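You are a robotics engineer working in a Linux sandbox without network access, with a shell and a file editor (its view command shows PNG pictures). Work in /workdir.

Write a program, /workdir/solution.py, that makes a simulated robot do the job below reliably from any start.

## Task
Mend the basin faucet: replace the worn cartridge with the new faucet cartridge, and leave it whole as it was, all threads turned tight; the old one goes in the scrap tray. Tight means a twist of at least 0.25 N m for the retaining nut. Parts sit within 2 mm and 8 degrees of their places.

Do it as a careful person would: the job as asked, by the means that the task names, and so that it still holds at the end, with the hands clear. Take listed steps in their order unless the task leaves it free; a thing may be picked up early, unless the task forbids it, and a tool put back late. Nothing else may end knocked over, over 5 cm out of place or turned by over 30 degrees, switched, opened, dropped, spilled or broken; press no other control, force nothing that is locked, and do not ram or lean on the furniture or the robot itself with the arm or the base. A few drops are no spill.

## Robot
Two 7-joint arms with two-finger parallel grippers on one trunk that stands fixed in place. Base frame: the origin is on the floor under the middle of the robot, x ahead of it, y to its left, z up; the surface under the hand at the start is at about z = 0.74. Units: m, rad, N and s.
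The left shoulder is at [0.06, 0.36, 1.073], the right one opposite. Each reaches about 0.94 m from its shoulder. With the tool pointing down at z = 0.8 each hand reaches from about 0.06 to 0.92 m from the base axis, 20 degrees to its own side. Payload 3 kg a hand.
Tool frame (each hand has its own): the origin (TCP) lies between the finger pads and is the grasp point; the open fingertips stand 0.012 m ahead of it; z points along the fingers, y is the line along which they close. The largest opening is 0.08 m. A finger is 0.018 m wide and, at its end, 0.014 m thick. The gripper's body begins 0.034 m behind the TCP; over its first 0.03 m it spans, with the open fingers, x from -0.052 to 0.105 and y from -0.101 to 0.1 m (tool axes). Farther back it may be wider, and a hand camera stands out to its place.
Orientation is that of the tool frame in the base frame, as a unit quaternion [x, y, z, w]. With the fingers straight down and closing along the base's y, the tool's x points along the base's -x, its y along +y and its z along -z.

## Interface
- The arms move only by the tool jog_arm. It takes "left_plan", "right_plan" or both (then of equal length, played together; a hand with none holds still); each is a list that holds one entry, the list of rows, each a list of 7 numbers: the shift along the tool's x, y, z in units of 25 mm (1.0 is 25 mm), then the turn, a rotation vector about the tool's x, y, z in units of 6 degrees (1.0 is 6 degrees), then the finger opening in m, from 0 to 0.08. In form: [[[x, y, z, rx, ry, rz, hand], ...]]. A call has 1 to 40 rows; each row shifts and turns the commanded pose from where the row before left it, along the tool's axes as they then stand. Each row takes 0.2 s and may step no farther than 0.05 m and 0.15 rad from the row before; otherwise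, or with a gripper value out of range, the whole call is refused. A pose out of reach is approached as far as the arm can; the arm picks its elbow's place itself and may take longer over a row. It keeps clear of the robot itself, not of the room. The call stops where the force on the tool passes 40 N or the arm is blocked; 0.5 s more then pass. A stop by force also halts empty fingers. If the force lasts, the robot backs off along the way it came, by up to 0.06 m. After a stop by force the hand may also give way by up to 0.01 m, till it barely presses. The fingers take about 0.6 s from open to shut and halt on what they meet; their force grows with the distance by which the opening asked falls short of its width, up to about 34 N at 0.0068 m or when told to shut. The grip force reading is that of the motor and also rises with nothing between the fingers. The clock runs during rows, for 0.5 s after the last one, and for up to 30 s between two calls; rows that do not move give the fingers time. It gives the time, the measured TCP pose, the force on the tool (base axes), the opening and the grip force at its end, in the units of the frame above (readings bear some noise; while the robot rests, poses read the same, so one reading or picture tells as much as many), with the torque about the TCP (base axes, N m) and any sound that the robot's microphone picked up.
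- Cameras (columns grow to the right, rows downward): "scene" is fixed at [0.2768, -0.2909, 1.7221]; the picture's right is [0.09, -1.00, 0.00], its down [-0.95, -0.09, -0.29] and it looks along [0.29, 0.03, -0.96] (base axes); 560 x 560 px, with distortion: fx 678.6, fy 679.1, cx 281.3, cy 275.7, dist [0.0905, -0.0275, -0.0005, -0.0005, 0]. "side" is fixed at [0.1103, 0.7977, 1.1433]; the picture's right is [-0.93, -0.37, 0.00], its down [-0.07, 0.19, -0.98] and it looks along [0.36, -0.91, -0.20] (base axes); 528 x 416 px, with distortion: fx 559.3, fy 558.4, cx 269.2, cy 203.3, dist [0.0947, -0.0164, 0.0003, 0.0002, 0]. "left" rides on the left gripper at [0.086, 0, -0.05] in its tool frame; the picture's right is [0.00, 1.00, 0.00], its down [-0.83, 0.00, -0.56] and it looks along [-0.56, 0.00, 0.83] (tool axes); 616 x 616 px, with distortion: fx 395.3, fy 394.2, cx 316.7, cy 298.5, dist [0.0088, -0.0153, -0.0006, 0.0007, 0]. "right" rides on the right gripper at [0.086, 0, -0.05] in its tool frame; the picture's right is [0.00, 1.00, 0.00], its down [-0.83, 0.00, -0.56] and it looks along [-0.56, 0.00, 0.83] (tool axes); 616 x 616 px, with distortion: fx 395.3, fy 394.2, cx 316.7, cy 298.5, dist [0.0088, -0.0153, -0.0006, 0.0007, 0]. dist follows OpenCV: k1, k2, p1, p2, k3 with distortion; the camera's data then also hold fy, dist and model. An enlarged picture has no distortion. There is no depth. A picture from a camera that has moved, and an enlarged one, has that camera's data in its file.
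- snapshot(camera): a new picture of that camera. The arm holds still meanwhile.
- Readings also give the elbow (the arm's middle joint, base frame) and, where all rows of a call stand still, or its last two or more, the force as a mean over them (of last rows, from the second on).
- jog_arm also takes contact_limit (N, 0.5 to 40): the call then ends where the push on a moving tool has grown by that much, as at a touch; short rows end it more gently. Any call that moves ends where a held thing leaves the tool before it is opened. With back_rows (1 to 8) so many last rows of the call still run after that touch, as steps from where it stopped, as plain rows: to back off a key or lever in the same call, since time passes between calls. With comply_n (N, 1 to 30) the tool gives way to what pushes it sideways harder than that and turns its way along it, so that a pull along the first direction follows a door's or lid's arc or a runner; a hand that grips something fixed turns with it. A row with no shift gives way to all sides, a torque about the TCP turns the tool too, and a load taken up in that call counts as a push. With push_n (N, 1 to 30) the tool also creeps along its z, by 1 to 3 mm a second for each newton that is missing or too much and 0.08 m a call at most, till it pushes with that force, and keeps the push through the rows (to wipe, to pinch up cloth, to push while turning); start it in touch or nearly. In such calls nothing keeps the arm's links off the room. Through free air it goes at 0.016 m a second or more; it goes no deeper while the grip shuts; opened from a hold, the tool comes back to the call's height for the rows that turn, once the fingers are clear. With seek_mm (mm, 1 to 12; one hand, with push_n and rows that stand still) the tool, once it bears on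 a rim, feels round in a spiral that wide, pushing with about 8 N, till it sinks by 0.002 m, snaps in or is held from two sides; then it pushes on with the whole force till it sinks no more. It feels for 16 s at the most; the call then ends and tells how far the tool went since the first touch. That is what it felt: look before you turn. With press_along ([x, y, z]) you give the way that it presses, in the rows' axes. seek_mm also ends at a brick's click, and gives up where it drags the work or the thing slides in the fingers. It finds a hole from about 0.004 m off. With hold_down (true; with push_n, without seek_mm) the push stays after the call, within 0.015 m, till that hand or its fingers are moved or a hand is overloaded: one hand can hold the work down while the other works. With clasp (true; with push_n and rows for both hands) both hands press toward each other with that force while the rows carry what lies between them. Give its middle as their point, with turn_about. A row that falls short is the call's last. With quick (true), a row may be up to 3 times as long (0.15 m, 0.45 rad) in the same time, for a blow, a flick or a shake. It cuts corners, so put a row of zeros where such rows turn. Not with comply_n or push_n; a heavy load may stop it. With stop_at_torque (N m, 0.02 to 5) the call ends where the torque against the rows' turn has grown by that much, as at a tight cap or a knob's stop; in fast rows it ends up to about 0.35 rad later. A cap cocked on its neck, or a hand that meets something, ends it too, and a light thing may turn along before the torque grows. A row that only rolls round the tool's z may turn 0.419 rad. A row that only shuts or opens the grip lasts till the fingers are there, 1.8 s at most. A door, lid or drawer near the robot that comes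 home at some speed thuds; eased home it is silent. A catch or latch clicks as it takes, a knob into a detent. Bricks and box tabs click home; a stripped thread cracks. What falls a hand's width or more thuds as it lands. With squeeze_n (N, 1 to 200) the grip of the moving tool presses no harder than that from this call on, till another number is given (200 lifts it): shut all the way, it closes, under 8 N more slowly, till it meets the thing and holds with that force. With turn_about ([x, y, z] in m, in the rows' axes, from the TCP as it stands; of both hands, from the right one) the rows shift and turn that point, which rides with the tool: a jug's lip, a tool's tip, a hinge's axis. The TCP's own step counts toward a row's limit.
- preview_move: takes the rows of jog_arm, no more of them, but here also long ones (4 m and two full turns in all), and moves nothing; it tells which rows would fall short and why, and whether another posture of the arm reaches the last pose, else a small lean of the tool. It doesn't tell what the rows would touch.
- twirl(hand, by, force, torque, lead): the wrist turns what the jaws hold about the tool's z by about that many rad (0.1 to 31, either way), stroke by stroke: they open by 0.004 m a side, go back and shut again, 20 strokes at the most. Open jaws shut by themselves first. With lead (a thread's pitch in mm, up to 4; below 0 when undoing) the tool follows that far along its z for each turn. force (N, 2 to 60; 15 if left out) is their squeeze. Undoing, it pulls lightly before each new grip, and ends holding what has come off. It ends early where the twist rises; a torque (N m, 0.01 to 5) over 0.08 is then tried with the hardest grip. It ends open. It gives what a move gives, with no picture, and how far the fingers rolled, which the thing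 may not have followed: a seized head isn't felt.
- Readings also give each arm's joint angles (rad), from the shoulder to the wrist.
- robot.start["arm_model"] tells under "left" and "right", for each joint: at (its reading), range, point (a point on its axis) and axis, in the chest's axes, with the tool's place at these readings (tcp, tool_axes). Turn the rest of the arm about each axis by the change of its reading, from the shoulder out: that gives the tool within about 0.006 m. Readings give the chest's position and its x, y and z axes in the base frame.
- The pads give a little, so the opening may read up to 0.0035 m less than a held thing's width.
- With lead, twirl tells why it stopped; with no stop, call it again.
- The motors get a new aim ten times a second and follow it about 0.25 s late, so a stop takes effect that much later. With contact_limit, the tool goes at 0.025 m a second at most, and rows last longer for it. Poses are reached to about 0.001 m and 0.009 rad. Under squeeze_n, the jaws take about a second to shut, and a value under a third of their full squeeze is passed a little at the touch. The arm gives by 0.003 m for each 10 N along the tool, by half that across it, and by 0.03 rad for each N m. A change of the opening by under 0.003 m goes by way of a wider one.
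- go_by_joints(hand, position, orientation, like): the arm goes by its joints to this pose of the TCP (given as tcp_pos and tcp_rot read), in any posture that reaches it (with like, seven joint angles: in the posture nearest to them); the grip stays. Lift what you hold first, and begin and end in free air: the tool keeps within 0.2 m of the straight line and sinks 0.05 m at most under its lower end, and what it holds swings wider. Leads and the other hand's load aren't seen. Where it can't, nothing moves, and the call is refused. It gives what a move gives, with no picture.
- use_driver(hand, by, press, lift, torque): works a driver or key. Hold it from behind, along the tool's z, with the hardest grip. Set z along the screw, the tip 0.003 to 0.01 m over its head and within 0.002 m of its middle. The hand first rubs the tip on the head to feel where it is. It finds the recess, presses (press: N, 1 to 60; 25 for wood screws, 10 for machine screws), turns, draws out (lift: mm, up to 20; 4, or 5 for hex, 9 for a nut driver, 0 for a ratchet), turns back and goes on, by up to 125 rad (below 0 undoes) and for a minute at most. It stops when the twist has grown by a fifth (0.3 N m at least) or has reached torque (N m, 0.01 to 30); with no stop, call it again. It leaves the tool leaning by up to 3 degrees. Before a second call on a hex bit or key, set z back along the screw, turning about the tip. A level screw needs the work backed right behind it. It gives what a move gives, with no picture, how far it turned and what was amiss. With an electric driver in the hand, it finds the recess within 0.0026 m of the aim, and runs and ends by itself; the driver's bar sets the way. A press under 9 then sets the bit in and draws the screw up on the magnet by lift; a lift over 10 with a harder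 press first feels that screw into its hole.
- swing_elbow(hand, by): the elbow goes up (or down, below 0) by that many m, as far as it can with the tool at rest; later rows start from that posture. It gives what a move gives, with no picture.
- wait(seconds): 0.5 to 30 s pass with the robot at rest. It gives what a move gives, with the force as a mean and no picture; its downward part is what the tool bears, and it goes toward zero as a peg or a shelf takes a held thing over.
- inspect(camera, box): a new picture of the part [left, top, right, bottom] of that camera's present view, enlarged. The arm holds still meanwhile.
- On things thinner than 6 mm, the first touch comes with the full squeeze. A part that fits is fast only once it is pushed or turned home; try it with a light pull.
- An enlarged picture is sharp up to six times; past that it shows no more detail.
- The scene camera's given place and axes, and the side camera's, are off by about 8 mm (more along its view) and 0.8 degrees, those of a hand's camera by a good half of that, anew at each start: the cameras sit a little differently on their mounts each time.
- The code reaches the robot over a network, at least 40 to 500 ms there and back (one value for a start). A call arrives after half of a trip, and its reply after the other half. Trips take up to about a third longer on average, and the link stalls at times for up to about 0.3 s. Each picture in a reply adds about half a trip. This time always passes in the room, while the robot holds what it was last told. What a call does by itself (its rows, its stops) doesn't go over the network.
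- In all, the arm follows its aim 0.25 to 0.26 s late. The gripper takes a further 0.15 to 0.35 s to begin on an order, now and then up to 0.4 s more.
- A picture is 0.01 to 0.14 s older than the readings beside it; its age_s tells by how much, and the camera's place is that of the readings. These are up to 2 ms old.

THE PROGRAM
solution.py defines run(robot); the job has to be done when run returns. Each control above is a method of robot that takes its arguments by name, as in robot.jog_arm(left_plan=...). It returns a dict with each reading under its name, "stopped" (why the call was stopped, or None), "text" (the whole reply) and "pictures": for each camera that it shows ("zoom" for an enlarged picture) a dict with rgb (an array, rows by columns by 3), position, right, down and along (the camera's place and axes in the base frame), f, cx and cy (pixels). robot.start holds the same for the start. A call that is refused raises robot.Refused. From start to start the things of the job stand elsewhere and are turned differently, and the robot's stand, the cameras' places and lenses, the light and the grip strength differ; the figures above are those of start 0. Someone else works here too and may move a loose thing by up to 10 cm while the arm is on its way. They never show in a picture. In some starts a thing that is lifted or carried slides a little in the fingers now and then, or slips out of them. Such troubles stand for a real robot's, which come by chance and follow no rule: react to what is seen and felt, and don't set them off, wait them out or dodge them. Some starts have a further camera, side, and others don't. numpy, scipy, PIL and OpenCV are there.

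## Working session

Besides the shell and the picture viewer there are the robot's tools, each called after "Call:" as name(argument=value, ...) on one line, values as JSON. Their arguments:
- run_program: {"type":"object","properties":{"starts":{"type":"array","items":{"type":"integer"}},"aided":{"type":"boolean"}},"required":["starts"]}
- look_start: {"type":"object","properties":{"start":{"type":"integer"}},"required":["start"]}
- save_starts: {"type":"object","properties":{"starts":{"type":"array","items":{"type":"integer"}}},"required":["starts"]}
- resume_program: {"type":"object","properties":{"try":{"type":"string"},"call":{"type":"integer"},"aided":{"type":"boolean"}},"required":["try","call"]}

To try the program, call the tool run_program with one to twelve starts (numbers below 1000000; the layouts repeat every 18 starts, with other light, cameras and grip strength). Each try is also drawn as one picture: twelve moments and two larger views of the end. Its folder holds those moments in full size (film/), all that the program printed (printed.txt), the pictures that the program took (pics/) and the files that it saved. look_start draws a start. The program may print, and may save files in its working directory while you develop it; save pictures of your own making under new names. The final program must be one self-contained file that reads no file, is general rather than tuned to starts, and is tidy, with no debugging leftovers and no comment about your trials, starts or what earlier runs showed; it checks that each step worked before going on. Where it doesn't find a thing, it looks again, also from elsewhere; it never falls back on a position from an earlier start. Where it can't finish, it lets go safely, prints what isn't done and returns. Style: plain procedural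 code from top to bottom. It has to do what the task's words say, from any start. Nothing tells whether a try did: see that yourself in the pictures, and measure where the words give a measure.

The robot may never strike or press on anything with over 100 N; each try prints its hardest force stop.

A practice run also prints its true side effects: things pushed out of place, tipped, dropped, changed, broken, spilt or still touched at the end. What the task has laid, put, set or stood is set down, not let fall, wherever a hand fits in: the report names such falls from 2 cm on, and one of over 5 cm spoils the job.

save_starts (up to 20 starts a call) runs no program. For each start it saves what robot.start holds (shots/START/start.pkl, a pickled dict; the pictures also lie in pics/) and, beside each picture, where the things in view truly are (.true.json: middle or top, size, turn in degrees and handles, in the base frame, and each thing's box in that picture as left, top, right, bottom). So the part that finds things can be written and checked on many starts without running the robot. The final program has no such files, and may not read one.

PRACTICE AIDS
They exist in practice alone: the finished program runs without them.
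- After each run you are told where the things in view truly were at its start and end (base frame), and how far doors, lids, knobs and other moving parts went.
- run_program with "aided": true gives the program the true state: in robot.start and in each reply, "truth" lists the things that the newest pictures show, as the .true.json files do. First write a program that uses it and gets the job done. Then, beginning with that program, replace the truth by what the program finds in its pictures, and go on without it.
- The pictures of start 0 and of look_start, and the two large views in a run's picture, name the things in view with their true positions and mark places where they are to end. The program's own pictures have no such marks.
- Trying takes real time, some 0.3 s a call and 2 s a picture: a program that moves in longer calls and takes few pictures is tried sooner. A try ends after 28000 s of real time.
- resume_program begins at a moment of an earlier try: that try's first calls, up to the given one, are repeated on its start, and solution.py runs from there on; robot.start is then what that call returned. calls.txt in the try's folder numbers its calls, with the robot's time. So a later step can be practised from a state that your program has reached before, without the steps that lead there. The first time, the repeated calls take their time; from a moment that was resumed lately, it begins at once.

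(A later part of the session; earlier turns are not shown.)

```bash
cd /workdir && cat dev/p/c_move.py dev/p/d_map.py
```

```text
# ---------------------------------------------------------------- moving

def reading(job, name):
    return np.array(job.last[job.hand + "_" + name])


def tool_pose(job):
    return reading(job, "tcp_pos"), Rotation.from_quat(reading(job, "tcp_rot")).as_matrix()


def use_hand(job, hand):
    job.hand = hand
    job.aim, job.aim_axes = tool_pose(job)
    job.opening = float(np.clip(reading(job, "grip_width"), 0, 0.08))


def rows_between(start, start_axes, end, end_axes, opening, step, turn_step):
    """Rows along a straight line, eased in and out."""
    turn = turn_between(start_axes, end_axes)
    count = max(1, int(np.ceil(max(np.linalg.norm(end - start) / step, np.linalg.norm(turn) / turn_step))))
    shares = np.ones(count)
    if np.linalg.norm(end - start) > 0.012 and step > 0.006:
        shares = np.r_[0.4, np.ones(max(count - 1, 1)), 0.5, 0.15]
    rows, axes = [], start_axes
    for share in shares / shares.sum():
        rows.append([*(axes.T @ (end - start) * share / 0.025), *(turn * share / np.radians(6)), opening])
        axes = axes @ turned(turn * share)
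    return rows


def roll_rows(angle, step, opening):
    count = max(1, int(np.ceil(abs(angle) / step)))
    return [[0, 0, 0, 0, 0, angle / count / np.radians(6), opening]] * count


def jog(job, rows, **options):
    """Plays rows and keeps track of the commanded pose; tells why they were stopped, or None."""
    for first in range(0, len(rows), 40):
        batch = [[float(value) for value in row] for row in rows[first:first + 40]]
        job.last = job.robot.jog_arm(**{job.hand + "_plan": [batch]}, **options)
        for row in batch:
            job.aim = job.aim + job.aim_axes @ np.array(row[:3]) * 0.025
            job.aim_axes = job.aim_axes @ turned(np.array(row[3:6]) * np.radians(6))
        position, axes = tool_pose(job)
        turn = turn_between(job.aim_axes, axes)
        astray = np.linalg.norm(position - job.aim) > 0.003 or np.linalg.norm(turn) > 0.025
        trust = 1 if job.last["stopped"] or astray else 0.3
        job.aim, job.aim_axes = job.aim + trust * (position - job.aim), job.aim_axes @ turned(trust * turn)
        if job.held and (reading(job, "grip_width") < job.opening + 0.0015 or "left the tool" in (job.last["stopped"] or "")):
            raise Slipped
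        if job.last["stopped"]:
            return job.last["stopped"]
    return None


def move(job, *poses, step=0.035, turn_step=0.14, **options):
    """Straight lines through the poses, each (position, axes)."""
    rows, start, start_axes = [], job.aim, job.aim_axes
    for end, end_axes in poses:
        rows += rows_between(start, start_axes, end, end_axes, job.opening, step, turn_step)
        start, start_axes = end, end_axes
    return jog(job, rows, **options)


def shift(job, by, **options):
    return move(job, (job.aim + by, job.aim_axes), **options)


def settle(job, position, axes):
    """Goes to a pose near by, and again while the hand is found off it."""
    for _ in range(3):
        move(job, (position, axes), step=0.005)
        now, now_axes = tool_pose(job)
        if np.linalg.norm((position - now)[:2]) < 0.0012 and np.linalg.norm(turn_between(now_axes, axes)) < 0.015:
            break


def set_fingers(job, opening):
    job.opening = opening
    jog(job, [[0, 0, 0, 0, 0, 0, opening]])
    return float(reading(job, "grip_width"))


def lower_to(job, z, force=4.0, step=0.003):
    """Goes straight down until something is touched or z is reached; tells whether it touched."""
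    return bool(shift(job, UP * (z - job.aim[2]), step=step, contact_limit=force))


def shoulder(job, hand):
    start = job.robot.start
    return start["chest position"] + np.array(start["arm_model"][hand]["point"][1]) @ start["chest axes"]


def arm_at(job, angles):
    """How far the elbow stands out beyond the shoulder at these joint angles, and the tool's Jacobian."""
    model = job.robot.start["arm_model"][job.hand]
    rotation, offset, points, axes = np.eye(3), np.zeros(3), [], []
    for point, axis, change in zip(model["point"], model["axis"], angles - model["at"]):
        points.append(rotation @ point + offset)
        axes.append(rotation @ axis)
        turn = turned(axes[-1] * change)
        rotation, offset = turn @ rotation, turn @ (offset - points[-1]) + points[-1]
    levers = np.cross(axes, rotation @ model["tcp"] + offset - points)
    chest = np.array(job.robot.start["chest axes"])
    return (points[3][1] - points[0][1]) * np.sign(points[0][1]), np.hstack([levers @ chest, axes @ chest]).T


def elbow_swing(job, angles, poses):
    """How far the elbow may stand out on the way through the poses: farther where a joint runs into its end."""
    low, high = np.transpose(job.robot.start["arm_model"][job.hand]["range"])
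    start, start_axes, way = job.aim, job.aim_axes, [angles]
    for end, end_axes in poses:
        change = np.r_[end - start, start_axes @ turn_between(start_axes, end_axes)]
        count = 1 + int(np.linalg.norm(change[:3]) / 0.025 + np.linalg.norm(change[3:]) / 0.15)
        for _ in range(count):
            way.append(way[-1] + np.linalg.pinv(arm_at(job, way[-1])[1], 0.01) @ change / count)
        start, start_axes = end, end_axes
    overrun = max((way - high).max(), (low - way).max())
    return max(arm_at(job, angles)[0] for angles in way) + (0.15 + 0.1 * overrun) * (overrun > 0)


def keep_elbow_in(job, poses):
    """In free air: shifts the elbow so that on the coming way it keeps off what stands beside the robot."""
    now = reading(job, "joint angles")
    best = elbow_swing(job, now, poses), now
    if best[0] <= ELBOW_ROOM:
        return
    for side in (-1, 1):
        angles = now
        for _ in range(9):
            idle = np.linalg.svd(arm_at(job, angles)[1])[2][-1]
            angles = angles + 0.12 * side * np.sign(idle[0]) * idle
            swing = max(elbow_swing(job, angles, poses), ELBOW_ROOM - 0.012)
            if swing < best[0] - 0.002:
                best = swing, angles
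    if best[1] is not now:
        job.last = job.robot.go_by_joints(hand=job.hand, position=job.aim.tolist(), like=best[1].tolist(),
                                          orientation=Rotation.from_matrix(job.aim_axes).as_quat().tolist())
        job.aim, job.aim_axes = tool_pose(job)


def glide(job, *poses):
    """A move through free air. With a part in hand it is slow and ends at a touch. Tells why it stopped, or None."""
    keep_elbow_in(job, [*poses, (poses[-1][0] - 0.04 * UP, poses[-1][1])])
    return move(job, *poses, step=0.015, contact_limit=8) if job.held else move(job, *poses)


def fly(job, *poses):
    stopped = glide(job, *poses)
    if stopped:
        raise GiveUp("the arm was stopped on its way: " + stopped)


# ---------------------------------------------------------------- room on the table

def cells(job, points):
    return (np.asarray(points)[..., :2] - job.corner) / CELL


def small_blobs(job, view, item):
    """The patches of a thing's colour that lie wholly in the picture and are small enough to be that thing."""
    _, labels, stats, middles = cv2.connectedComponentsWithStats(np.uint8(shade(job, view, item.colour) > 0.5))
    whole = in_picture(view, stats[:, :2]) & in_picture(view, stats[:, :2] + stats[:, 2:4])
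    sizes = stats[:, 2:4].max(1) / [scale_at(view, point) for point in at_height(view, middles, job.table + item.middle)]
    return (whole & (sizes < 5 * item.radius))[labels]


def map_table(job, views):
    """Heights of what stands about: space is empty where some picture shows the table or the job's things through it."""
    levels = np.arange(0, 0.28, 0.01)
    grid = job.corner + CELL * np.stack(np.meshgrid(np.arange(MAP_SIZE), np.arange(MAP_SIZE)), -1)
    empty = np.zeros((len(levels), MAP_SIZE, MAP_SIZE), bool)
    bare = np.zeros((MAP_SIZE, MAP_SIZE), np.uint8)
    for view in views:
        table = shade(job, view, "table") > 0.5
        clear = table | (shade(job, view, "red") > 0.5) | small_blobs(job, view, job.new)
        masks = cv2.morphologyEx(np.uint8(np.dstack([table, clear])), cv2.MORPH_CLOSE, np.ones((5, 5)))
        masks = cv2.morphologyEx(masks, cv2.MORPH_OPEN, np.ones((11, 11)))
        for index, level in enumerate(levels):
            points = np.dstack([grid, np.full(bare.shape, job.table + level)])
            seen = cv2.remap(masks, np.float32(project(view, points)), None, cv2.INTER_NEAREST)
            empty[index] |= seen[..., 1] > 0
            if index == 0:
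                bare |= seen[..., 0]
    _, labels, stats, _ = cv2.connectedComponentsWithStats(cv2.morphologyEx(bare, cv2.MORPH_OPEN, np.ones((5, 5))))
    bare = np.uint8(labels == 1 + stats[1:, cv2.CC_STAT_AREA].argmax())
    top = cv2.fillConvexPoly(np.zeros_like(bare), cv2.convexHull(cv2.findNonZero(bare)), 1)
    job.edge_distance = cv2.distanceTransform(top, cv2.DIST_L2, 5) * CELL
    heights = np.float32(np.where(empty.any(0), levels[empty.argmax(0)], levels[-1]))
    depth = cv2.distanceTransform(np.uint8(heights > 0), cv2.DIST_L2, 5) * CELL
    heights = np.minimum(heights, np.maximum(0.088, 2 * depth))
    faucet = footprint(job, placed(job.faucet.solids, job.faucet.position, job.faucet.axes))
    heights[(job.edge_distance < 0.02) | (cv2.dilate(faucet, np.ones((9, 9))) > 0)] = 0
    beside_robot = (grid - job.top[:2]) @ job.outward[:2] > 0.19
    heights[(job.edge_distance == 0) & beside_robot] = 0.15
    job.heights = cv2.morphologyEx(heights, cv2.MORPH_OPEN, np.ones((3, 3)))


def footprint(job, solids):
    heights = np.zeros((MAP_SIZE, MAP_SIZE), np.float32)
    for solid in solids:
        outline = cv2.convexHull(np.int32(np.round(cells(job, solid))))
        top = float(solid[:, 2].max() - job.table)
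        heights = np.maximum(heights, cv2.fillConvexPoly(np.zeros_like(heights), outline, top))
    return heights


def height_map(job, spread, without=()):
    """Heights of all things but those named and the held one, each widened by spread."""
    solids = []
    for item in (job.faucet, job.tray, *job.parts):
        if item.position is not None and all(item is not other for other in (job.held, *without)):
            solids += placed(item.solids, item.position, item.axes)
    size = 2 * round(spread / CELL) + 1
    return cv2.dilate(np.maximum(job.heights, footprint(job, solids)),
                      cv2.getStructuringElement(cv2.MORPH_ELLIPSE, (size, size)))


def hand_boxes(narrow, wide):
    """The hand as boxes in tool axes, each given by two corners; its fingers cover these openings."""
    layers = (0.009, 0.014, -0.008, FINGERTIP), (0.0105, 0.02, -0.019, -0.008), (0.0105, 0.026, -0.034, -0.019)
    return np.sort(HAND + [[(-half, side * narrow / 2, back), (half, side * (wide / 2 + thickness), front)]
                           for side in (-1, 1) for half, thickness, back, front in layers], axis=1)


def hand_points(opening):
    return np.vstack([filling(*box, [0.012, 0.012, 1]) for box in hand_boxes(opening, opening)])


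def gap(boxes, points):
    """The least distance between boxes and points."""
    return np.sqrt((np.maximum(np.maximum(boxes[:, :1] - points, points - boxes[:, 1:]), 0) ** 2).sum(2).min())


def part_points(part, position, axes):
    return position + part.points @ axes.T


def surroundings(job, part):
    """Points on all that stands round a part."""
    rows, columns = 2 * np.array(np.nonzero(job.heights[::2, ::2]))
    tops = np.c_[job.corner + CELL * np.c_[columns, rows], job.heights[rows, columns]]
    points = np.vstack([tops * [1, 1, share] + UP * job.table for share in (0.3, 0.65, 1)]
                       + [part_points(item, item.position, item.axes)
                          for item in (job.faucet, job.tray, *job.parts) if item is not part])
    return points[np.linalg.norm((points - part.position)[:, :2], axis=1) < 0.22]


def map_value(job, grid, points):
    index = np.clip(np.int32(np.round(cells(job, points))), 0, MAP_SIZE - 1)
    return grid[index[..., 1], index[..., 0]]


def clearance(job, heights, points, position, axes):
    """How far these points of the tool are above whatever is under them."""
    points = position + points @ axes.T
    return (points[:, 2] - job.table - map_value(job, heights, points)).min()


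def wrist_has_room(job, position, axes):
    """Whether the wrist is well ahead of the shoulder there, and off what stands beside the robot."""
    wrist = position - 0.2 * axes[:, 2]
    return np.linalg.norm((wrist - shoulder(job, job.hand))[:2]) > 0.26 \
        and (wrist - job.top) @ job.outward < max((position - job.top) @ job.outward + 0.03, 0.13)


def reachable(job, position, axes):
    row = np.r_[(position - job.aim) @ job.aim_axes / 0.025, turn_between(job.aim_axes, axes) / np.radians(6), job.opening]
    return wrist_has_room(job, position, axes) \
        and "every row is in reach" in job.robot.preview_move(**{job.hand + "_plan": [[row.tolist()]]})["text"]


def route(job, goal, axes, margin):
    """The poses on the way to the goal, or to the lowest safe place above it. A held part stays as low as it can."""
    heights = height_map(job, 0.012)
    points = hand_points(max(job.opening, reading(job, "grip_width")))
    if job.held:
        points = np.vstack([points, part_points(job.held, *job.in_hand)])
    neutral = downward(job.neutral)
    first, last = turn_between(neutral, job.aim_axes), turn_between(neutral, axes)
    count = 2 + int(max(np.linalg.norm((goal - job.aim)[:2]) / 0.008, np.linalg.norm(last - first) / 0.07))
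    path = [(job.aim + share * (goal - job.aim), neutral @ turned(first + share * (last - first)))
            for share in np.linspace(0, 1, count)]
    floors = np.array([pose[0][2] - clearance(job, heights, points, *pose) + margin for pose in path])
    floors[0], floors[-1] = max(floors[0], job.aim[2]), max(floors[-1], goal[2])
    levels = np.minimum(np.maximum.accumulate(floors), np.maximum.accumulate(floors[::-1])[::-1])
    levels = np.maximum(levels[1:], levels[:-1]) if job.held else np.full(count - 1, floors.max())
    poses, begin = [], 0
    for end in range(1, count):
        if end in (count // 2, count - 1) and np.linalg.norm(last - first) > 2 or end == count - 1 \
                or np.ptp(levels[begin:end + 1]) > 0.015:
            level = levels[begin:end].max()
            poses += [(np.r_[path[i][0][:2], level], path[i][1]) for i in (begin, end)]
            begin = end
    return poses + [(np.r_[goal[:2], floors[-1]], axes)]


def travel(job, goal, axes):
    """Takes the empty hand to the goal or just above it; tells whether it got there. After a bump it turns back."""
    for margin in (0.012, 0.05):
        before = job.aim_axes
        if not glide(job, *route(job, goal, axes, margin)):
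            return True
        shift(job, 0.015 * UP, step=0.003, contact_limit=12)
        move(job, (job.aim + 0.015 * UP, before), turn_step=0.07, contact_limit=8)
    return False
```

```bash
cd /workdir && cat dev/p/e_faucet.py dev/p/f_find.py
```

```text
# ---------------------------------------------------------------- the faucet

def draw_back(job, hand):
    """Takes a hand up and back toward its shoulder."""
    use_hand(job, hand)
    home = shoulder(job, hand)
    raised = np.r_[job.aim[:2], max(job.aim[2] + 0.01, job.table + 0.3)]
    fly(job, (raised, job.aim_axes), (home + 0.33 * heading(yaw_of(job.aim - home)) + 0.08 * UP, job.aim_axes))


def spot_lever(job, camera, picture):
    """The middle and yaw of the red and blue dots on the lever, checked in an enlarged picture; or None."""
    level = job.table + LEVER_SEAT + HUB_HEIGHT
    view = as_view(picture)
    for marks in dot_pairs(view, scale_at(view, at_height(view, view.centre, level)))[:4]:
        guess = at_height(view, marks[:2], level)
        close = enlarge(job, camera, view, guess, 0.04)
        for close_marks in dot_pairs(close, scale_at(close, guess))[:1]:
            red, blue = at_height(close, dot_pixels(close_marks), level)
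            if abs(np.linalg.norm(red - blue) / DOT_GAP - 1) < 0.2:
                return (red + blue) / 2, yaw_of(red - blue) - np.pi / 2
    return None


def find_faucet(job):
    found = spot_lever(job, "scene", job.robot.start["pictures"]["scene"])
    if not found:
        for hand in ("left", "right"):
            draw_back(job, hand)
        found = spot_lever(job, "scene", job.robot.snapshot(camera="scene")["pictures"]["scene"])
    for hand, inward in (("left", -1), ("right", 1)):
        for reach, bearing in ((0.36, 0), (0.52, 0), (0.42, 0.5 * inward)):
            if not found:
                use_hand(job, hand)
                place = shoulder(job, hand) * [1, 1, 0] + reach * heading(bearing) + UP * (job.table + 0.36)
                fly(job, (place, downward(bearing)))
                found = spot_lever(job, hand, job.robot.snapshot(camera=hand)["pictures"][hand])
                draw_back(job, hand)
    if not found:
        raise GiveUp("the faucet was not found")
    job.top, job.yaw = found
    hand, idle = sorted(("left", "right"), key=lambda side: np.linalg.norm(shoulder(job, side) - job.top))
    draw_back(job, idle)
    use_hand(job, hand)
    job.neutral = yaw_of(job.top - shoulder(job, hand))


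def fit_camera(job, sights, height_doubt):
    """Solves for the camera's error on its mount and the lever's dots, from pictures of them from several sides."""
    def misfit(x):
        dots = x[6:9] + np.outer([0.5, -0.5], heading(x[9] + np.pi / 2)) * DOT_GAP
        errors = [(project(corrected(view, x[:6]), dots) - pixels) / scale_at(view, job.top) / 0.0001
                  for view, pixels in sights]
        return np.r_[np.ravel(errors), x[:3] / 0.005, x[3:6] / 0.008, (x[8] - job.top[2]) / height_doubt]

    x = least_squares(misfit, np.r_[job.mount, job.top, job.yaw], x_scale=0.001, loss="soft_l1", f_scale=2).x
    job.mount, job.top, job.yaw = x[:6], x[6:9], x[9]


def measure_faucet(job):
    """Looks at the lever from several sides and touches it. Gives the pictures."""
    views, sights = [], []
    job.opening = 0.08
    over = job.top - 0.02 * heading(job.yaw)
    fly(job, (np.r_[over[:2], max(job.aim[2], over[2] + 0.15)], downward(job.yaw)))
    for ahead, height, turn in ((-0.01, 0.11, 0), (0, 0.08, -1.1), (0, 0.05, -1.1), (-0.03, 0.05, 0),
                                (0, 0.05, 1.1), (0, 0.08, 1.1)):
        yaw = job.neutral + np.clip(wrap(job.yaw - job.neutral) + turn, -WRIST_RANGE, WRIST_RANGE)
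        fly(job, (job.top + ahead * heading(job.yaw) + height * UP, downward(yaw)))
        view = as_view(job.robot.snapshot(camera=job.hand)["pictures"][job.hand])
        views.append(view)
        scale = scale_at(view, job.top)
        for marks in dot_pairs(view, scale):
            if np.linalg.norm(marks[:2] - project(corrected(view, job.mount), job.top)) < 0.04 * scale:
                sights.append((view, dot_pixels(marks)))
                fit_camera(job, sights, 0.01)
                break
    if len(sights) < 4:
        raise GiveUp("the lever's dots were not seen from near")
    job.opening = 0
    fly(job, (job.top + 0.03 * UP, downward(job.yaw)))
    if not lower_to(job, job.top[2] - 0.012, force=3, step=0.0012):
        raise GiveUp("the lever was not felt")
    job.top[2] = tool_pose(job)[0][2] - FINGERTIP
    shift(job, 0.04 * UP)
    fit_camera(job, sights, 0.0001)
    job.table = job.top[2] - LEVER_SEAT - HUB_HEIGHT
    job.corner = job.top[:2] - CELL * MAP_SIZE / 2
    job.outward = heading(job.yaw + np.pi / 2) * np.sign(heading(job.yaw + np.pi / 2) @ job.top)
    job.faucet.position, job.faucet.axes = np.r_[job.top[:2], job.table], turned(UP * (job.yaw + np.pi))
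    for part in (job.lever, job.nut, job.old):
        seat(job, part)
    return [corrected(view, job.mount) for view in views]


def seat(job, part):
    part.position, part.axes = job.faucet.position + UP * part.seat, job.faucet.axes


def survey(job):
    """Pictures of the table in front of the faucet and beside it."""
    views = []
    job.opening = 0.08
    for inward in (-0.02, 0.2):
        place = job.faucet.position - 0.15 * heading(job.yaw) - inward * job.outward + 0.28 * UP
        fly(job, (np.r_[job.aim[:2], place[2]], job.aim_axes), (place, downward(job.yaw)))
        views.append(look(job))
    return views


def learn_table_colour(job, views):
    values = []
    around = job.faucet.position + lattice(np.linspace(0.05, 0.2, 20), np.linspace(-0.2, 0.2, 40), [0]) @ job.faucet.axes.T
    for view in views:
        pixels = project(view, around)
        values.append(sample(tints(view), pixels[in_picture(view, pixels)]))
    job.table_tint = np.median(np.vstack(values), axis=0)


# ---------------------------------------------------------------- fitting a shape to a picture

def depth_inside(view, solids, pixels):
    """By how many pixels each pixel lies inside the outline of the solids."""
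    depth = np.full(len(pixels), -1e4)
    for solid in solids:
        corners = project(view, solid)
        corners = corners[cv2.convexHull(np.float32(corners), returnPoints=False)[:, 0]]
        normals = (np.roll(corners, -1, axis=0) - corners)[:, ::-1] * [-1, 1]
        normals /= np.linalg.norm(normals, axis=1, keepdims=True) + 1e-9
        depth = np.maximum(depth, (pixels @ normals.T - (corners * normals).sum(1)).min(1))
    return depth


def outline_depth(view, item, pose, pixels):
    return np.minimum(depth_inside(view, placed(item.coloured, *pose), pixels),
                      -depth_inside(view, placed(item.pale, *pose), pixels))


def pixels_round(view, item, pose, margin, stride):
    corners = project(view, np.vstack(placed(item.solids, *pose)))
    low, high = np.clip([corners.min(0) - margin, corners.max(0) + margin], -300, 900)
    return lattice(np.arange(low[0], high[0] + 1, stride), np.arange(low[1], high[1] + 1, stride), [0])[:, :2]


def visible(view, pixels):
    columns, rows = np.clip(pixels, 0, np.array(view.hidden.shape[::-1]) - 1).astype(int).T
    return in_picture(view, pixels) & (view.hidden[rows, columns] == 0)


def edge_points(view, image, item, pose, reach):
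    """The sharpest edges of the image within reach of the thing's outline. A mask counts where it falls outward."""
    stride = max(1.0, item.radius * scale_at(view, pose[0]) / 30)
    pixels = pixels_round(view, item, pose, stride, stride)
    depth = outline_depth(view, item, pose, pixels)
    pixels, depth = pixels[np.abs(depth) < stride / 2], depth[np.abs(depth) < stride / 2]
    if len(pixels) == 0:
        return pixels
    inward = np.stack([outline_depth(view, item, pose, pixels + nudge) - depth for nudge in 0.1 * np.eye(2)], 1) / 0.1
    steps = np.linspace(-1, 1, 49) * max(reach * scale_at(view, pose[0]), 2.5)
    lines = pixels[:, None] + (steps - depth[:, None])[..., None] * inward[:, None]
    values = sample(image, lines)
    rise = values[:, 6:] - values[:, :-6]
    rise = np.linalg.norm(rise, axis=2) if image.ndim == 3 else cv2.blur(rise, (5, 1))
    best = rise.argmax(1)
    points = lines[np.arange(len(lines)), best + 3]
    sharp = rise.max(1) > 0.2 * np.percentile(rise.max(1), 80)
    return points[(best > 0) & (best < rise.shape[1] - 1) & sharp & visible(view, points)]


def moved(item, pose, frame, doubt, x):
    """The pose shifted along the frame's axes and turned about them, by x times each doubt that is not zero."""
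    change = np.array(doubt, float)
    change[change > 0] *= x
    pivot, turn = pose[0] + pose[1][:, 2] * max(item.hold, item.middle), turned(frame @ change[3:])
    return pivot + frame @ change[:3] + turn @ (pose[0] - pivot), turn @ pose[1]


def fit_pose(view, mask, item, pose, frame, doubt, reach):
    """Moves the pose till the thing's outline lies on the edges of the mask, then on those of the picture."""
    def misfit(x, points, allowance):
        errors = outline_depth(view, item, moved(item, pose, frame, doubt, x), points) / scale_at(view, pose[0])
        return np.r_[errors / (1 + (errors / allowance) ** 2) ** 0.25 / 0.0002 * np.sqrt(30 / len(points)), x]

    x = np.zeros(np.count_nonzero(doubt))
    picture = cv2.GaussianBlur(np.float32(view.rgb), (0, 0), 0.7)
    for image, span in ((mask, reach), (mask, reach / 2), (mask, 0.003), (picture, 0.001), (picture, 0.0007)):
        points = edge_points(view, image, item, moved(item, pose, frame, doubt, x), span)
        if len(points) > 20:
            x = least_squares(misfit, x, args=(points, span / 4), method="lm", max_nfev=60, xtol=1e-3, ftol=1e-3).x
    return moved(item, pose, frame, doubt, x)


def fit_lever(lever, sights, pose, frame, doubt):
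    """The lever's pose that gives its dots the marks seen in these views."""
    def misfit(x):
        dots, errors = placed(lever.dots, *moved(lever, pose, frame, doubt, x)), [x]
        for view, marks in sights:
            rims = [project(view, dot) for dot in dots]
            expected = dot_marks(*[(rim.mean(0), np.cov(rim.T, bias=True) / 2) for rim in rims])
            errors.append((expected - marks) / scale_at(view, pose[0]) / DOT_NOISE)
        return np.concatenate(errors)

    fits = [least_squares(misfit, [0, 0, 0, 0, pitch, 0], method="lm") for pitch in (-2, -1, 0, 1, 2)]
    return moved(lever, pose, frame, doubt, min(fits, key=lambda fit: fit.cost).x)


def agreement(view, mask, item, pose, fineness=20):
    """How well the thing in this pose explains the mask, from 0 to 1. It is low too if little of it is in sight."""
    scale = scale_at(view, pose[0])
    pixels = pixels_round(view, item, pose, 0.008 * scale, max(1, item.radius * scale / fineness))
    depth, shown = outline_depth(view, item, pose, pixels), visible(view, pixels)
    inside, seen = (depth > 0) & shown, (sample(mask, pixels) > 0.5) & shown & (depth > -0.008 * scale)
    return (inside & seen).sum() / max((inside | seen).sum(), item.least_shown * (depth > 0).sum(), 1)


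def best_pose(view, mask, item, poses, fineness=20):
    return max(poses, key=lambda pose: agreement(view, mask, item, pose, fineness))


# ---------------------------------------------------------------- finding things

def screened(job, view, item):
    """The view, knowing what else may hide a thing on the table or, for the colourless lever, be taken for it."""
    others = [other for other in (job.faucet, job.tray, *job.parts) if other is not item and other.position is not None]
    result = SimpleNamespace(**vars(view))
    result.hidden = view.hidden | shadow(view, [
        solid for other in others
        for solid in placed(other.solids, *(held_pose(job) if other is job.held else (other.position, other.axes)))
        if solid[:, 2].max() > job.table + 0.033 or item is job.lever and other is not job.tray])
    if item is job.lever:
        ground = at_height(view, np.dstack(np.indices(view.hidden.shape)[::-1]), job.table)
        result.hidden |= map_value(job, (job.heights > 0) | (job.edge_distance < 0.008), ground)
    return result


def held_pose(job):
    position, axes = tool_pose(job)
    return position + axes @ job.in_hand[0], axes @ job.in_hand[1]


def in_work_area(job, point):
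    offset = (point - job.faucet.position) @ job.faucet.axes
    return offset[0] > -0.09 and np.linalg.norm(offset) < 0.45


def in_tray(job, point):
    return job.tray.position is not None and \
        (np.abs((point - job.tray.position) @ job.tray.axes)[:2] < [0.068, 0.053]).all()


def resting_poses(job, item, centre, stance, count):
    """The thing resting in that stance with its middle over that point, turned to so many yaws."""
    on_plate = (np.abs((centre - job.faucet.position) @ job.faucet.axes)[:2] < PLATE[:2]).all()
    level = job.table + (0 if item is job.tray else PLATE[2] if on_plate else TRAY_FLOOR * in_tray(job, centre))
    centre = np.r_[centre[:2], level + item.middle * stance[2, 2] - (item.points @ stance[2]).min()]
    all_axes = [turned(UP * yaw) @ stance for yaw in np.arange(count) * 2 * np.pi / count]
    return [(centre - item.middle * axes[:, 2], axes) for axes in all_axes]


def middle_of(item, pose=None):
    position, axes = pose or (item.position, item.axes)
    return position + item.middle * axes[:, 2]


def other_end_up(item, pose):
    axes = pose[1] * [1, -1, -1]
    return middle_of(item, pose) - item.middle * axes[:, 2], axes


def bore_edge(view, nut):
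    """How strongly an edge runs round in the nut's nearer face, or None if too little of that face shows."""
    sight = view.position - middle_of(nut)
    facing = sight @ nut.axes[:, 2] / np.linalg.norm(sight)
    rings = np.array([turned_solid((radius, nut.middle * (1 + np.sign(facing)))) for radius in np.linspace(0.017, 0.0245, 16)])
    pixels = project(view, nut.position + rings @ nut.axes.T)
    shown = visible(view, pixels[0]) & visible(view, pixels[-1])
    if abs(facing) < 0.35 or shown.mean() < 0.4:
        return None
    values = np.log(sample(cv2.GaussianBlur(np.float32(view.rgb[..., 0]), (0, 0), 1), pixels[:, shown]) + 10)
    return np.median(np.abs(values[3:] - values[:-3]).max(0))


def note_pose(job, view, item, pose):
    """Notes where a thing is. The nut is taken to have the same end up as before, unless the view shows the other."""
    reverse = item is job.nut and pose[1][:, 2] @ item.axes[:, 2] < 0
    item.position, item.axes = other_end_up(item, pose) if reverse else pose
    edge = bore_edge(view, item) if item is job.nut else None
    if edge is not None and (edge > BORE_EDGE) == ((view.position - middle_of(item)) @ item.axes[:, 2] > 0):
        item.position, item.axes = other_end_up(item, (item.position, item.axes))


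def candidates(job, view, mask, item):
    """The thickest place of each patch of the mask that is near the faucet and of about the thing's size."""
    blobs = cv2.morphologyEx(np.uint8((mask > 0.5) & (view.hidden == 0)), cv2.MORPH_OPEN, np.ones((3, 3)))
    _, labels, stats, middles = cv2.connectedComponentsWithStats(blobs)
    depth = cv2.distanceTransform(blobs, cv2.DIST_L2, 5) if item is job.lever else blobs
    for label in range(1, len(stats)):
        scale = scale_at(view, at_height(view, middles[label], job.table + item.middle))
        if 0.25 < stats[label, cv2.CC_STAT_AREA] / np.pi / (item.radius * scale) ** 2 < 4:
            rows, columns = np.nonzero(labels == label)
            pixel = np.average(np.c_[columns, rows], axis=0, weights=depth[rows, columns] ** 6)
            centre = at_height(view, pixel, job.table + item.middle)
            if in_work_area(job, centre):
                yield centre


def spot(job, item, view):
    """Notes where the view shows the thing on the table; tells whether it does."""
    if item is job.lever and spot_dots(job, view):
        return True
    view, mask = screened(job, view, item), shade(job, view, item.colour)
    best = LIKENESS, None
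    for centre in candidates(job, view, mask, item):
        for stance in item.stances:
            guess = centre
            for count, fineness, reach in ((24, 12, 0.6 * item.radius), (36, 40, 0.25 * item.radius)):
                poses = resting_poses(job, item, guess, stance, count)
                pose = fit_pose(view, mask, item, best_pose(view, mask, item, poses, fineness), np.eye(3),
                                [0.03, 0.03, 0, 0, 0, 0.3], reach)
                guess = middle_of(item, pose)
            score = agreement(view, mask, item, pose) - 0.05 * (stance is not item.stances[0])
            if score > best[0] and stands_free(job, view, item, pose):
                best = score, pose
            if score > 0.88:
                break
    if best[1]:
        note_pose(job, view, item, best[1])
    return bool(best[1])


def stands_free(job, view, item, pose):
    """Whether the thing is clear of the faucet's body and the ground shows round it, unlike round a printed picture."""
    if np.linalg.norm((part_points(item, *pose) - job.faucet.position)[:, :2], axis=1).min() < 0.024:
        return False
    scale = scale_at(view, pose[0])
    pixels = pixels_round(view, item, pose, 0.025 * scale, 4)
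    depth = depth_inside(view, placed(item.solids, *pose), pixels) / scale
    pixels = pixels[(depth < -0.003) & (depth > -0.025) & visible(view, pixels)]
    return len(pixels) > 0 and sample(shade(job, view, "other"), pixels).mean() < 0.85


def sight_dots(job, near, within):
    """An enlarged view of the lever's dots with their marks, in a list; it is empty if none show near that point."""
    view = look(job)
    scale = scale_at(view, near)
    for marks in dot_pairs(view, scale)[:4]:
        offset = (marks[:2] - project(view, near)) / scale
        if np.linalg.norm(offset) < within:
            point = near + offset @ view.axes[:2]
            close = corrected(enlarge(job, job.hand, view, point, 0.02), job.mount)
            for close_marks in dot_pairs(close, scale_at(close, point))[:1]:
                return [(close, close_marks)]
    return []


def lever_from_dots(view, marks, level):
    """The pose of an upright lever whose dots show so at that level."""
    red, blue = at_height(view, dot_pixels(marks), level)
    return (red + blue) / 2 - HUB_HEIGHT * UP, turned(UP * (yaw_of(red - blue) + np.pi / 2))


def shows_dots(lever):
    return tilt_of(lever.axes) < 1.2


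def top_of(pose):
    return pose[0] + HUB_HEIGHT * pose[1][:, 2]


def measure_lever(job):
    """Looks at the lever from above and at a slant, and notes how it stands or leans; tells whether it is there."""
    lever, sights = job.lever, []
    top = top_of((lever.position, lever.axes))
    overlook(job, top, top[2] - job.table + 0.15)
    sights += sight_dots(job, top, 0.045)
    if not sights:
        return False
    pose = lever_from_dots(*sights[0], top[2])
    yaw = job.neutral + np.clip(wrap(back_yaw(pose[1]) - job.neutral), -WRIST_RANGE, WRIST_RANGE)
    travel(job, top_of(pose) + 0.04 * UP, downward(yaw))
    sights += sight_dots(job, top_of(pose), 0.04)
    lever.position, lever.axes = fit_lever(lever, sights, pose, pose[1], [0.03, 0.03, 0.03, 0.2, 0.5, 0.5])
    if tilt_of(lever.axes) < 0.07:
        lever.position, lever.axes = lever_from_dots(*sights[-1], top_of((lever.position, lever.axes))[2])
    return True


def spot_dots(job, view):
    """Notes an upright lever where its dots show in the view and again in an enlarged one; tells whether they do."""
    level = job.table + HUB_HEIGHT
    for marks in dot_pairs(view, scale_at(view, at_height(view, view.centre, level)))[:6]:
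        pose = lever_from_dots(view, marks, level)
        if in_work_area(job, pose[0]) and sight_dots(job, top_of(pose), 0.005):
            job.lever.position, job.lever.axes = pose
            return True
    return False


def overlook(job, point, height):
    """Brings the camera straight over the point."""
    heights, points = height_map(job, 0.012), hand_points(0.08)
    now = yaw_of(-job.aim_axes[:, 0])
    options = []
    for yaw in wrist_yaws(job, np.radians(20)):
        axes = downward(yaw, -0.35)
        position = np.r_[point[:2], job.table + height] - axes @ CAMERA_PLACE
        cost = 0.01 * abs(wrap(yaw - now)) + 0.015 * (yaw - job.neutral) ** 2
        options.append((cost - min(clearance(job, heights, points, position, axes), 0.06), position, axes))
    job.opening = 0.08
    travel(job, *min(options, key=lambda option: option[0])[1:])


def find(job, item):
    """Looks for a thing on the table, first where it was and then from other places, and measures it from above."""
    front = job.faucet.position - 0.12 * heading(job.yaw)
    points = [front + offset for offset in (0, -0.2 * job.outward, 0.1 * job.outward,
                                            0.13 * heading(job.yaw) - 0.2 * job.outward, 0.15 * heading(job.yaw))]
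    if item.position is not None:
        points.insert(0, middle_of(item))
    for index, point in enumerate(points):
        overlook(job, point, 0.33 if index else 0.26)
        for _ in range(3):
            if not spot(job, item, look(job)):
                break
            if np.linalg.norm((middle_of(item) - point)[:2]) < 0.012:
                if item is job.lever and shows_dots(item) and measure_lever(job):
                    return
                close = look(job, middle_of(item), 0.11 if item is job.lever else 2.5 * item.radius)
                if spot(job, item, close):
                    return
                break
            point = middle_of(item)
            overlook(job, point, 0.26)
    raise GiveUp("the " + item.name + " was not found")


def check_place(job, item):
    """Measures a thing again from near by, if enough of it is in sight; tells whether it may still be there."""
    pose = item.position, item.axes
    if item is job.lever:
        view = screened(job, look(job), item)
        if not shows_dots(item) or not visible(view, project(view, [top_of(pose)])).all():
            return True
        sights = sight_dots(job, top_of(pose), 0.01)
        if sights:
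            item.position, item.axes = fit_lever(item, sights, pose, np.eye(3), [0.005, 0.005, 1e-4, 1e-3, 1e-3, 0.1])
        return bool(sights)
    view = look(job) if over_faucet(job, item) else screened(job, look(job), item)
    pixels = pixels_round(view, item, pose, 0, 3)
    if visible(view, pixels[outline_depth(view, item, pose, pixels) > 0]).mean() < 0.45:
        return True
    mask = shade(job, view, item.colour)
    pose = fit_pose(view, mask, item, pose, np.eye(3), [0.005, 0.005, 0, 0, 0, 0], 0.005)
    there = agreement(view, mask, item, pose) > LIKENESS
    if there:
        note_pose(job, view, item, pose)
    return there


def over_faucet(job, part):
    return np.linalg.norm((part.position - job.faucet.position)[:2]) < 0.06 and part.position[2] > job.table + 0.05


def on_axis(job, part):
    return over_faucet(job, part) and np.linalg.norm((part.position - job.faucet.position)[:2]) < 0.008 \
        and tilt_of(part.axes) < 0.12


def find_on_faucet(job, part):
    """Looks whether the part is on the faucet, and notes how it sits."""
    seat(job, part)
    if part is job.lever:
        return measure_lever(job) and over_faucet(job, part)
    job.opening = 0.08
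    travel(job, part.position + UP * (part.hold + 0.06), downward(job.yaw))
    view = look(job, middle_of(part), 0.055)
    mask = shade(job, view, part.colour)
    poses = [(part.position + UP * rise, part.axes) for rise in np.arange(0, 0.031, 0.003)]
    pose = fit_pose(view, mask, part, best_pose(view, mask, part, poses), np.eye(3), [0.0005, 0.0005, 0.01, 0, 0, 0], 0.004)
    part.position, part.axes = pose
    return agreement(view, mask, part, pose) > LIKENESS


def measure_held(job):
    """Measures how the part sits in the fingers now; tells whether it could."""
    part, (position, axes), pose = job.held, tool_pose(job), held_pose(job)
    if part is job.lever:
        sights = shows_dots(part) and sight_dots(job, top_of(pose), 0.04)
        if not sights:
            return False
        pose = fit_lever(part, sights, pose, axes, [0.001, 0.001, 0.008, 0.01, 0.5, 0.05])
    else:
        view = look(job)
        mask = shade(job, view, part.colour)
        poses = [(pose[0] - UP * slide, pose[1]) for slide in np.arange(-0.012, 0.018, 0.002)]
        pose = fit_pose(view, mask, part, best_pose(view, mask, part, poses), axes,
                        [0.0005, 0.001, 0.01, 0, 0.02, 0], 0.004)
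        if agreement(view, mask, part, pose) < 0.75:
            return False
    job.in_hand = axes.T @ (pose[0] - position), axes.T @ pose[1]
    return True
```

```bash
cd /workdir && cat dev/p/g_handle.py
```

```text
# ---------------------------------------------------------------- taking a part

def wrist_yaws(job, step=np.radians(10)):
    return job.neutral + np.arange(-WRIST_RANGE, WRIST_RANGE + 1e-6, step)


def wrist_turn(job, yaw):
    return abs(wrap(yaw - job.neutral))


def tilt_of(axes):
    return np.arccos(np.clip(axes[2, 2], -1, 1))


def back_yaw(axes):
    """The way that a hand's camera looks, or the way from a part's front to its back."""
    return yaw_of(np.cross(UP, axes[:, 1] * np.sign(axes[2, 2] + 1e-9)))


def stroke_start(job, sense):
    """The hand's yaw at the start of a stroke on the nut; sense is 1 to do it up and -1 to undo it."""
    room = WRIST_RANGE - STROKE / 2
    return job.neutral + np.clip(wrap(job.yaw - job.neutral), -room, room) + sense * STROKE / 2


def fitting_axes(job, part, axes_in_hand):
    """How the hand must be turned to put the part on the faucet, or None if it can't be."""
    axes = job.faucet.axes @ axes_in_hand.T
    if part is job.nut:
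        axes = turned(UP * (stroke_start(job, 1) - back_yaw(axes))) @ axes
    upright = tilt_of(-axes) < (0.06 if part is job.nut else 0.15)
    return axes if upright and wrist_turn(job, back_yaw(axes)) < WRIST_RANGE + 0.01 else None


def unrest(job, part, axes):
    """How badly a part comes to rest if let go so: below 1 it will stand, at 1 it lies flat, above 2 it will not."""
    tilt = tilt_of(axes)
    if tilt < 0.7 * np.arctan2(part.radius, part.middle):
        return tilt
    height = part.middle * axes[2, 2] - (part.points @ axes[2]).min()
    return 1 + min(8 * abs(tilt - np.pi / 2), 1.2) + 0.5 * abs(np.sin(2 * tilt)) + 30 * max(height - part.radius, 0) \
        + 2 * abs(axes[2, 0]) * (part is job.lever)


def grip_places(job, part):
    """Where the fingers can go on a part as it stands or lies: a point, how much higher, the width, the hand's yaws."""
    axis, both_ways = part.axes[:, 2], np.array([0, np.pi])
    point, length = part.position + part.hold * axis, part.points[:, 2].max()
    spare = part.spare if axis[2] > 0.6 else 0.004
    if np.hypot(*axis[:2]) < (0.6 if part.sides == 4 else 0.17):
        if part is job.nut:
            point = middle_of(part) + UP * (part.hold - part.middle)
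        places = [(point, spare, part.width, back_yaw(part.axes) + np.arange(part.sides) * 2 * np.pi / part.sides)]
    else:
        places = [(point if part is job.lever else middle_of(part), spare, 2 * part.radius, yaw_of(axis) + both_ways)]
    if abs(axis[2]) < 0.17:
        places += [(part.position + axis * length / 2, 0.002, length, yaw_of(axis) + np.pi / 2 + both_ways)] \
            * (part is not job.lever)
    elif part is job.lever:
        places += [(part.position + part.axes @ on_handle, 0.002 if axis[2] > 0 else 0.01, HANDLE_WIDTH,
                    yaw_of(part.axes[:, 0]) + both_ways) for on_handle in ((0.04, 0, 0.023), (0.068, 0, 0.027))]
    return places


def grip_cost(job, part, width, yaw, pitch):
    """Low for a hand that is at ease and can put the part on the faucet, or at least stand it up."""
    axes = downward(yaw, pitch)
    cost = 0.2 * abs(pitch) + 0.01 * wrist_turn(job, yaw) + max(wrist_turn(job, yaw) - WRIST_RANGE, 0)
    cost += 0.4 * sum(np.linalg.norm(turn_between(axes, other)) < 0.35 for other in job.failed_grips)
    if part is job.old:
        return cost + 0.5 * (width > 2 * part.radius)
    fitting = fitting_axes(job, part, axes.T @ part.axes) if width == part.width else None
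    cost += 1 if fitting is None else 0.05 * abs(wrap(back_yaw(fitting) - job.yaw)) + tilt_of(-fitting)
    return cost + min(unrest(job, part, downward(yaw, later) @ axes.T @ part.axes) for later in PITCHES)


def grip_options(job, part, point, spare, width, yaws):
    """Ways to grip a part at one place. A leaning hand may come in sideways and grip short of the middle."""
    level, hand = part_points(part, part.position, part.axes)[:, 2].min(), hand_points(width)
    off_middle = np.linalg.norm((point - middle_of(part))[:2])
    for yaw, pitch in product(yaws, PITCHES):
        axes, back = downward(yaw, pitch), -np.sign(pitch) * heading(yaw)
        least_rise = max(level + 0.0015 - point[2] - (hand @ axes[2]).min(), 0)
        most_rise = spare + 0.007 * abs(pitch)
        if least_rise > most_rise or wrist_turn(job, yaw) > WRIST_LIMIT:
            continue
        cost, approaches = grip_cost(job, part, width, yaw, pitch) + 2 * off_middle, [(0, 0 * UP)]
        if abs(pitch) > 0.25:
            approaches += [(short * width / 2, 0.014 * UP + 0.06 * back) for short in (0, 0.3, 0.55)]
        for (short, way), rise, room in product(approaches, np.linspace(least_rise, most_rise, 3), (FINGER_ROOM, 0.011)):
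            yield SimpleNamespace(cost=cost + 10 * rise + 40 * short + 0.3 * way.any() + 30 * (FINGER_ROOM - room),
                                  point=point + rise * UP + short * back, axes=axes, width=width,
                                  opening=min(width + room, 0.08), way=way)


def grip_room(job, part, option, around):
    """How near the hand comes to something on its way to that grip; none if the part can't come out that way."""
    own = part_points(part, part.position, part.axes)
    if gap(UNDER_SPOUT, (own + option.way - job.faucet.position) @ job.faucet.axes) == 0:
        return 0
    boxes = hand_boxes(option.width + 0.009, option.opening)
    offsets = [share * option.way for share in (0, 0.25, 0.5, 0.75) if option.way.any()] \
        + [option.way + height * UP for height in np.arange(0, 0.1, 0.008)]
    room = 0.004
    for (points, weight), offset in product(((own, 4 if part.sides == 4 else 1.3), (around, 1)), offsets):
        room = room and min(room, weight * gap(boxes, (points - option.point - offset) @ option.axes))
    return room


def choose_grip(job, part):
    around, best = surroundings(job, part), (np.inf, None)
    options = [option for place in grip_places(job, part) for option in grip_options(job, part, *place)]
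    for option in sorted(options, key=lambda option: option.cost):
        if option.cost < best[0]:
            room = grip_room(job, part, option, around)
            cost = option.cost + 400 * (0.004 - room)
            if room > 0.0005 and cost < best[0] and reachable(job, option.point, option.axes):
                best = cost, option
    if not best[1]:
        raise GiveUp("the fingers can't get at the " + part.name)
    return best[1]


def note_held(job, part):
    position, axes = tool_pose(job)
    job.held, job.in_hand = part, (axes.T @ (part.position - position), axes.T @ part.axes)


def grips(job, width):
    return abs(reading(job, "grip_width") - width) < 0.0045


def grip(job, width):
    """Squeezes something that wide with full force, but no farther, so that it can't be shot from the fingers."""
    opening = job.opening
    set_fingers(job, width - SQUEEZE)
    if grips(job, width):
        return True
    set_fingers(job, opening)
    return False


def come_down(job, point, axes):
    """Lowers the open fingers round a part; tells whether they got there."""
    settle(job, np.r_[point[:2], job.aim[2]], axes)
    if lower_to(job, point[2], force=5, step=0.004):
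        there = job.aim[2] < point[2] + 0.002
        shift(job, UP * (0.001 if there else 0.02))
        return there
    return True


def take_loose(job, part):
    chosen = choose_grip(job, part)
    job.opening = chosen.opening
    middle, axis = middle_of(part), part.axes[:, 2]
    there = travel(job, chosen.point + chosen.way + 0.035 * UP, chosen.axes) and check_place(job, part)
    if part.axes[:, 2] @ axis < 0:
        return False
    job.failed_grips.append(chosen.axes)
    point = chosen.point + middle_of(part) - middle
    if not (there and come_down(job, point + chosen.way, chosen.axes)):
        return False
    way_out = job.aim, job.aim_axes
    if chosen.way.any():
        shift(job, -chosen.way, step=0.004, contact_limit=5)
    gripped = grip(job, chosen.width)
    if gripped:
        job.failed_grips.clear()
        position, axes = tool_pose(job)
        part.position = part.position - axes[:, 1] * ((point - position) @ axes[:, 1])
        if chosen.width == job.new.width:
            part.axes = turned(UP * wrap(4 * (back_yaw(axes) - back_yaw(part.axes))) / 4) @ part.axes
        check_place(job, part)
        note_held(job, part)
    if chosen.way.any():
        move(job, way_out, step=0.004, contact_limit=12)
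    return gripped


def take_from_faucet(job, part):
    axes = downward(stroke_start(job, -1) if part is job.nut else back_yaw(part.axes))
    point = part.position + part.hold * UP
    job.opening = part.width + FINGER_ROOM
    if not travel(job, point + 0.03 * UP, axes):
        return False
    keep_elbow_in(job, [(point, axes), *[(point, downward(stroke_start(job, 1)))] * (part is job.nut)])
    if not come_down(job, point, axes):
        return False
    if part is job.nut:
        undo_nut(job)
    if not grip(job, part.width):
        return False
    part.position = tool_pose(job)[0] - part.hold * UP
    note_held(job, part)
    return True


def lift(job):
    """Raises the held part straight up till it is clear of what it stood on or in; tells whether it came."""
    room = clearance(job, height_map(job, 0), part_points(job.held, *job.in_hand), job.aim, job.aim_axes)
    return not shift(job, UP * max(0.014 - room, 0.005), step=0.005)


def carry(job, goal, axes):
    """Takes the held part to just above the goal, higher after each bump; tells whether it could be measured there."""
    for margin in (0.018, 0.035, 0.06, 0.1):
        stopped = glide(job, *route(job, goal, axes, margin))
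        if stopped:
            shift(job, 0.01 * UP, step=0.003, contact_limit=12)
        measured = measure_held(job)
        if not stopped:
            return measured
    raise GiveUp("the " + job.held.name + " kept bumping into something")


def release_opening(job):
    return min(float(reading(job, "grip_width")) + FINGER_ROOM, 0.08)


def release(job):
    part, job.held = job.held, None
    part.position, part.axes = held_pose(job)
    set_fingers(job, release_opening(job))
    shift(job, -0.045 * job.aim_axes[:, 2], step=0.01)


# ---------------------------------------------------------------- setting a part down

def parking_places(job, part):
    """Free places for a part and the hand around it, best first, as rows of cost, x, y and the hand's yaw."""
    scrap = footprint(job, placed([drum(0.035, 0, 0.075)], job.tray.position, np.eye(3)))
    heights = np.maximum(height_map(job, 0.012, without=[part]), scrap)
    hold = max(part.hold, FINGERTIP)
    body = part_points(part, -UP * hold, np.eye(3)) * [1, -1, -1]
    points = np.vstack([hand_points(part.width + FINGER_ROOM), body])
    spots = job.faucet.position + lattice(*[np.arange(-0.32, 0.321, 0.008)] * 2, [0])
    offsets, edge = spots - job.faucet.position, map_value(job, job.edge_distance, spots)
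    costs = (np.linalg.norm(offsets, axis=1) + 5 * np.maximum(offsets @ job.outward - 0.1, 0)
             + 2 * np.maximum(0.07 - edge, 0) + 5 * np.maximum(offsets @ heading(job.yaw) + 0.03, 0))
    usable = (map_value(job, heights, spots) == 0) & (edge > 0.038) & (costs < 0.6)
    spots, costs = spots[usable], costs[usable]
    places = []
    for yaw in wrist_yaws(job):
        world = spots[:, None] + UP * hold + points @ downward(yaw).T
        free = (world[..., 2] - job.table - map_value(job, heights, world) > -0.001).all(1)
        free &= (map_value(job, job.edge_distance, world[:, -len(body):]) > 0.005).all(1)
        places += [(cost + 0.015 * (yaw - job.neutral) ** 2, *spot[:2], yaw)
                   for cost, spot in zip(costs[free], spots[free])]
    if not places:
        raise GiveUp("no room was found for the " + part.name)
    return np.array(sorted(places))[:3000]


def leave_room_for_nut(job, places):
    """The lever's parking places, each weighed with the best place that it leaves for the nut."""
    nuts = parking_places(job, job.nut)
    across = np.c_[-np.sin(nuts[:, 3]), np.cos(nuts[:, 3])]
    nut_and_fingers = nuts[:, None, 1:3] + [[-0.045], [0], [0.045]] * across[:, None]
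    for place in places:
        handle = -heading(place[3])[:2]
        offsets = nut_and_fingers - place[1:3]
        gaps = np.linalg.norm(offsets - np.clip(offsets @ handle, 0, 0.08)[..., None] * handle, axis=2)
        place[0] += nuts[(gaps > [0.048, 0.066, 0.048]).all(1), 0].min(initial=1.0)
    return places[np.argsort(places[:, 0])]


def righting_yaw(job, axes):
    """The hand's yaw for the next quarter turn of a part that lies so, or None if it will stand."""
    if axes[2, 2] > 0.6:
        return None
    if axes[2, 2] > -0.7:
        return yaw_of(-axes[:, 2])
    return min(yaw_of(axes[:, 1]) + np.array([0, np.pi]), key=lambda yaw: wrist_turn(job, yaw))


def choose_set_down(job, places, level):
    """The hand's pose that stands the held part at one of the places, or lays it where it can be stood up next."""
    part, options = job.held, []
    hand, body = hand_points(release_opening(job)), part_points(part, *job.in_hand)
    points = np.vstack([hand, body])
    for pitch in PITCHES:
        lowest = (points @ downward(0, pitch)[2]).min()
        fall = (body @ downward(0, pitch)[2]).min() - lowest
        rest = abs(pitch) if part is job.old else unrest(job, part, downward(0, pitch) @ job.in_hand[1])
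        for yaw in wrist_yaws(job) if fall < 0.012 else ():
            axes = downward(yaw, pitch)
            part_axes, middle = axes @ job.in_hand[1], axes @ middle_of(part, job.in_hand)
            next_yaw = None if part is job.old else righting_yaw(job, part_axes)
            turns = np.abs(wrap((yaw if part is job.nut else back_yaw(part_axes)) - places[:, 3]))
            costs = places[:, 0] + rest + 10 * fall + 0.1 * (turns if next_yaw is None else wrist_turn(job, next_yaw))
            options += [(cost, np.r_[place[1:3] - middle[:2], level - lowest], axes, place, next_yaw)
                        for cost, place in zip(costs, places)]
    heights = height_map(job, 0.007)
    for _, position, axes, place, next_yaw in sorted(options, key=lambda option: option[0]):
        if next_yaw is not None:
            next_grip = np.r_[place[1:3], level + 0.025], downward(next_yaw, 0.5)
            if not wrist_has_room(job, *next_grip) or clearance(job, heights, hand, *next_grip) < 0:
                continue
        if clearance(job, heights, points, position, axes) > -0.001 and reachable(job, position, axes):
            return position, axes
    raise GiveUp("no way was found to set the " + job.held.name + " down")


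def set_down(job, level):
    """Lowers the held part till it stands or the hand all but does, and lets go of it; tells whether it got so low."""
    hand_down, part_down = [level - (points @ job.aim_axes[2]).min()
                            for points in (hand_points(release_opening(job)), part_points(job.held, *job.in_hand))]
    touched = lower_to(job, max(hand_down + 0.001, part_down - 0.015), step=0.002)
    if job.aim[2] > part_down + 0.018 or not touched and job.aim[2] > hand_down + 0.003:
        shift(job, 0.02 * UP, step=0.005)
        return False
    if job.held is job.lever and held_pose(job)[1][2, 0] < -0.2:
        lower_to(job, hand_down + 0.001, force=14, step=0.002)
    release(job)
    return True


def park(job):
    places = parking_places(job, job.held)
    if job.held is job.lever and on_axis(job, job.nut):
        places = leave_room_for_nut(job, places)
    places = places[np.unique(np.int32(np.geomspace(1, len(places), 60))) - 1]
    for _ in range(6):
        before = job.in_hand[1]
        position, axes = choose_set_down(job, places, job.table)
        carry(job, position, axes)
        if np.linalg.norm(turn_between(before, job.in_hand[1])) < 0.1:
            if set_down(job, job.table):
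                return
            places = places[np.linalg.norm(places[:, 1:3] - position[:2], axis=1) > 0.05]
    raise GiveUp("the " + job.held.name + " could not be set down")


def put_in_tray(job):
    position, axes = choose_set_down(job, np.array([[0, *job.tray.position[:2], job.yaw]]), job.table + TRAY_FLOOR)
    carry(job, position + 0.045 * UP, axes)
    if not (check_place(job, job.tray) and set_down(job, job.table + TRAY_FLOOR)):
        park(job)
        find(job, job.tray)
```

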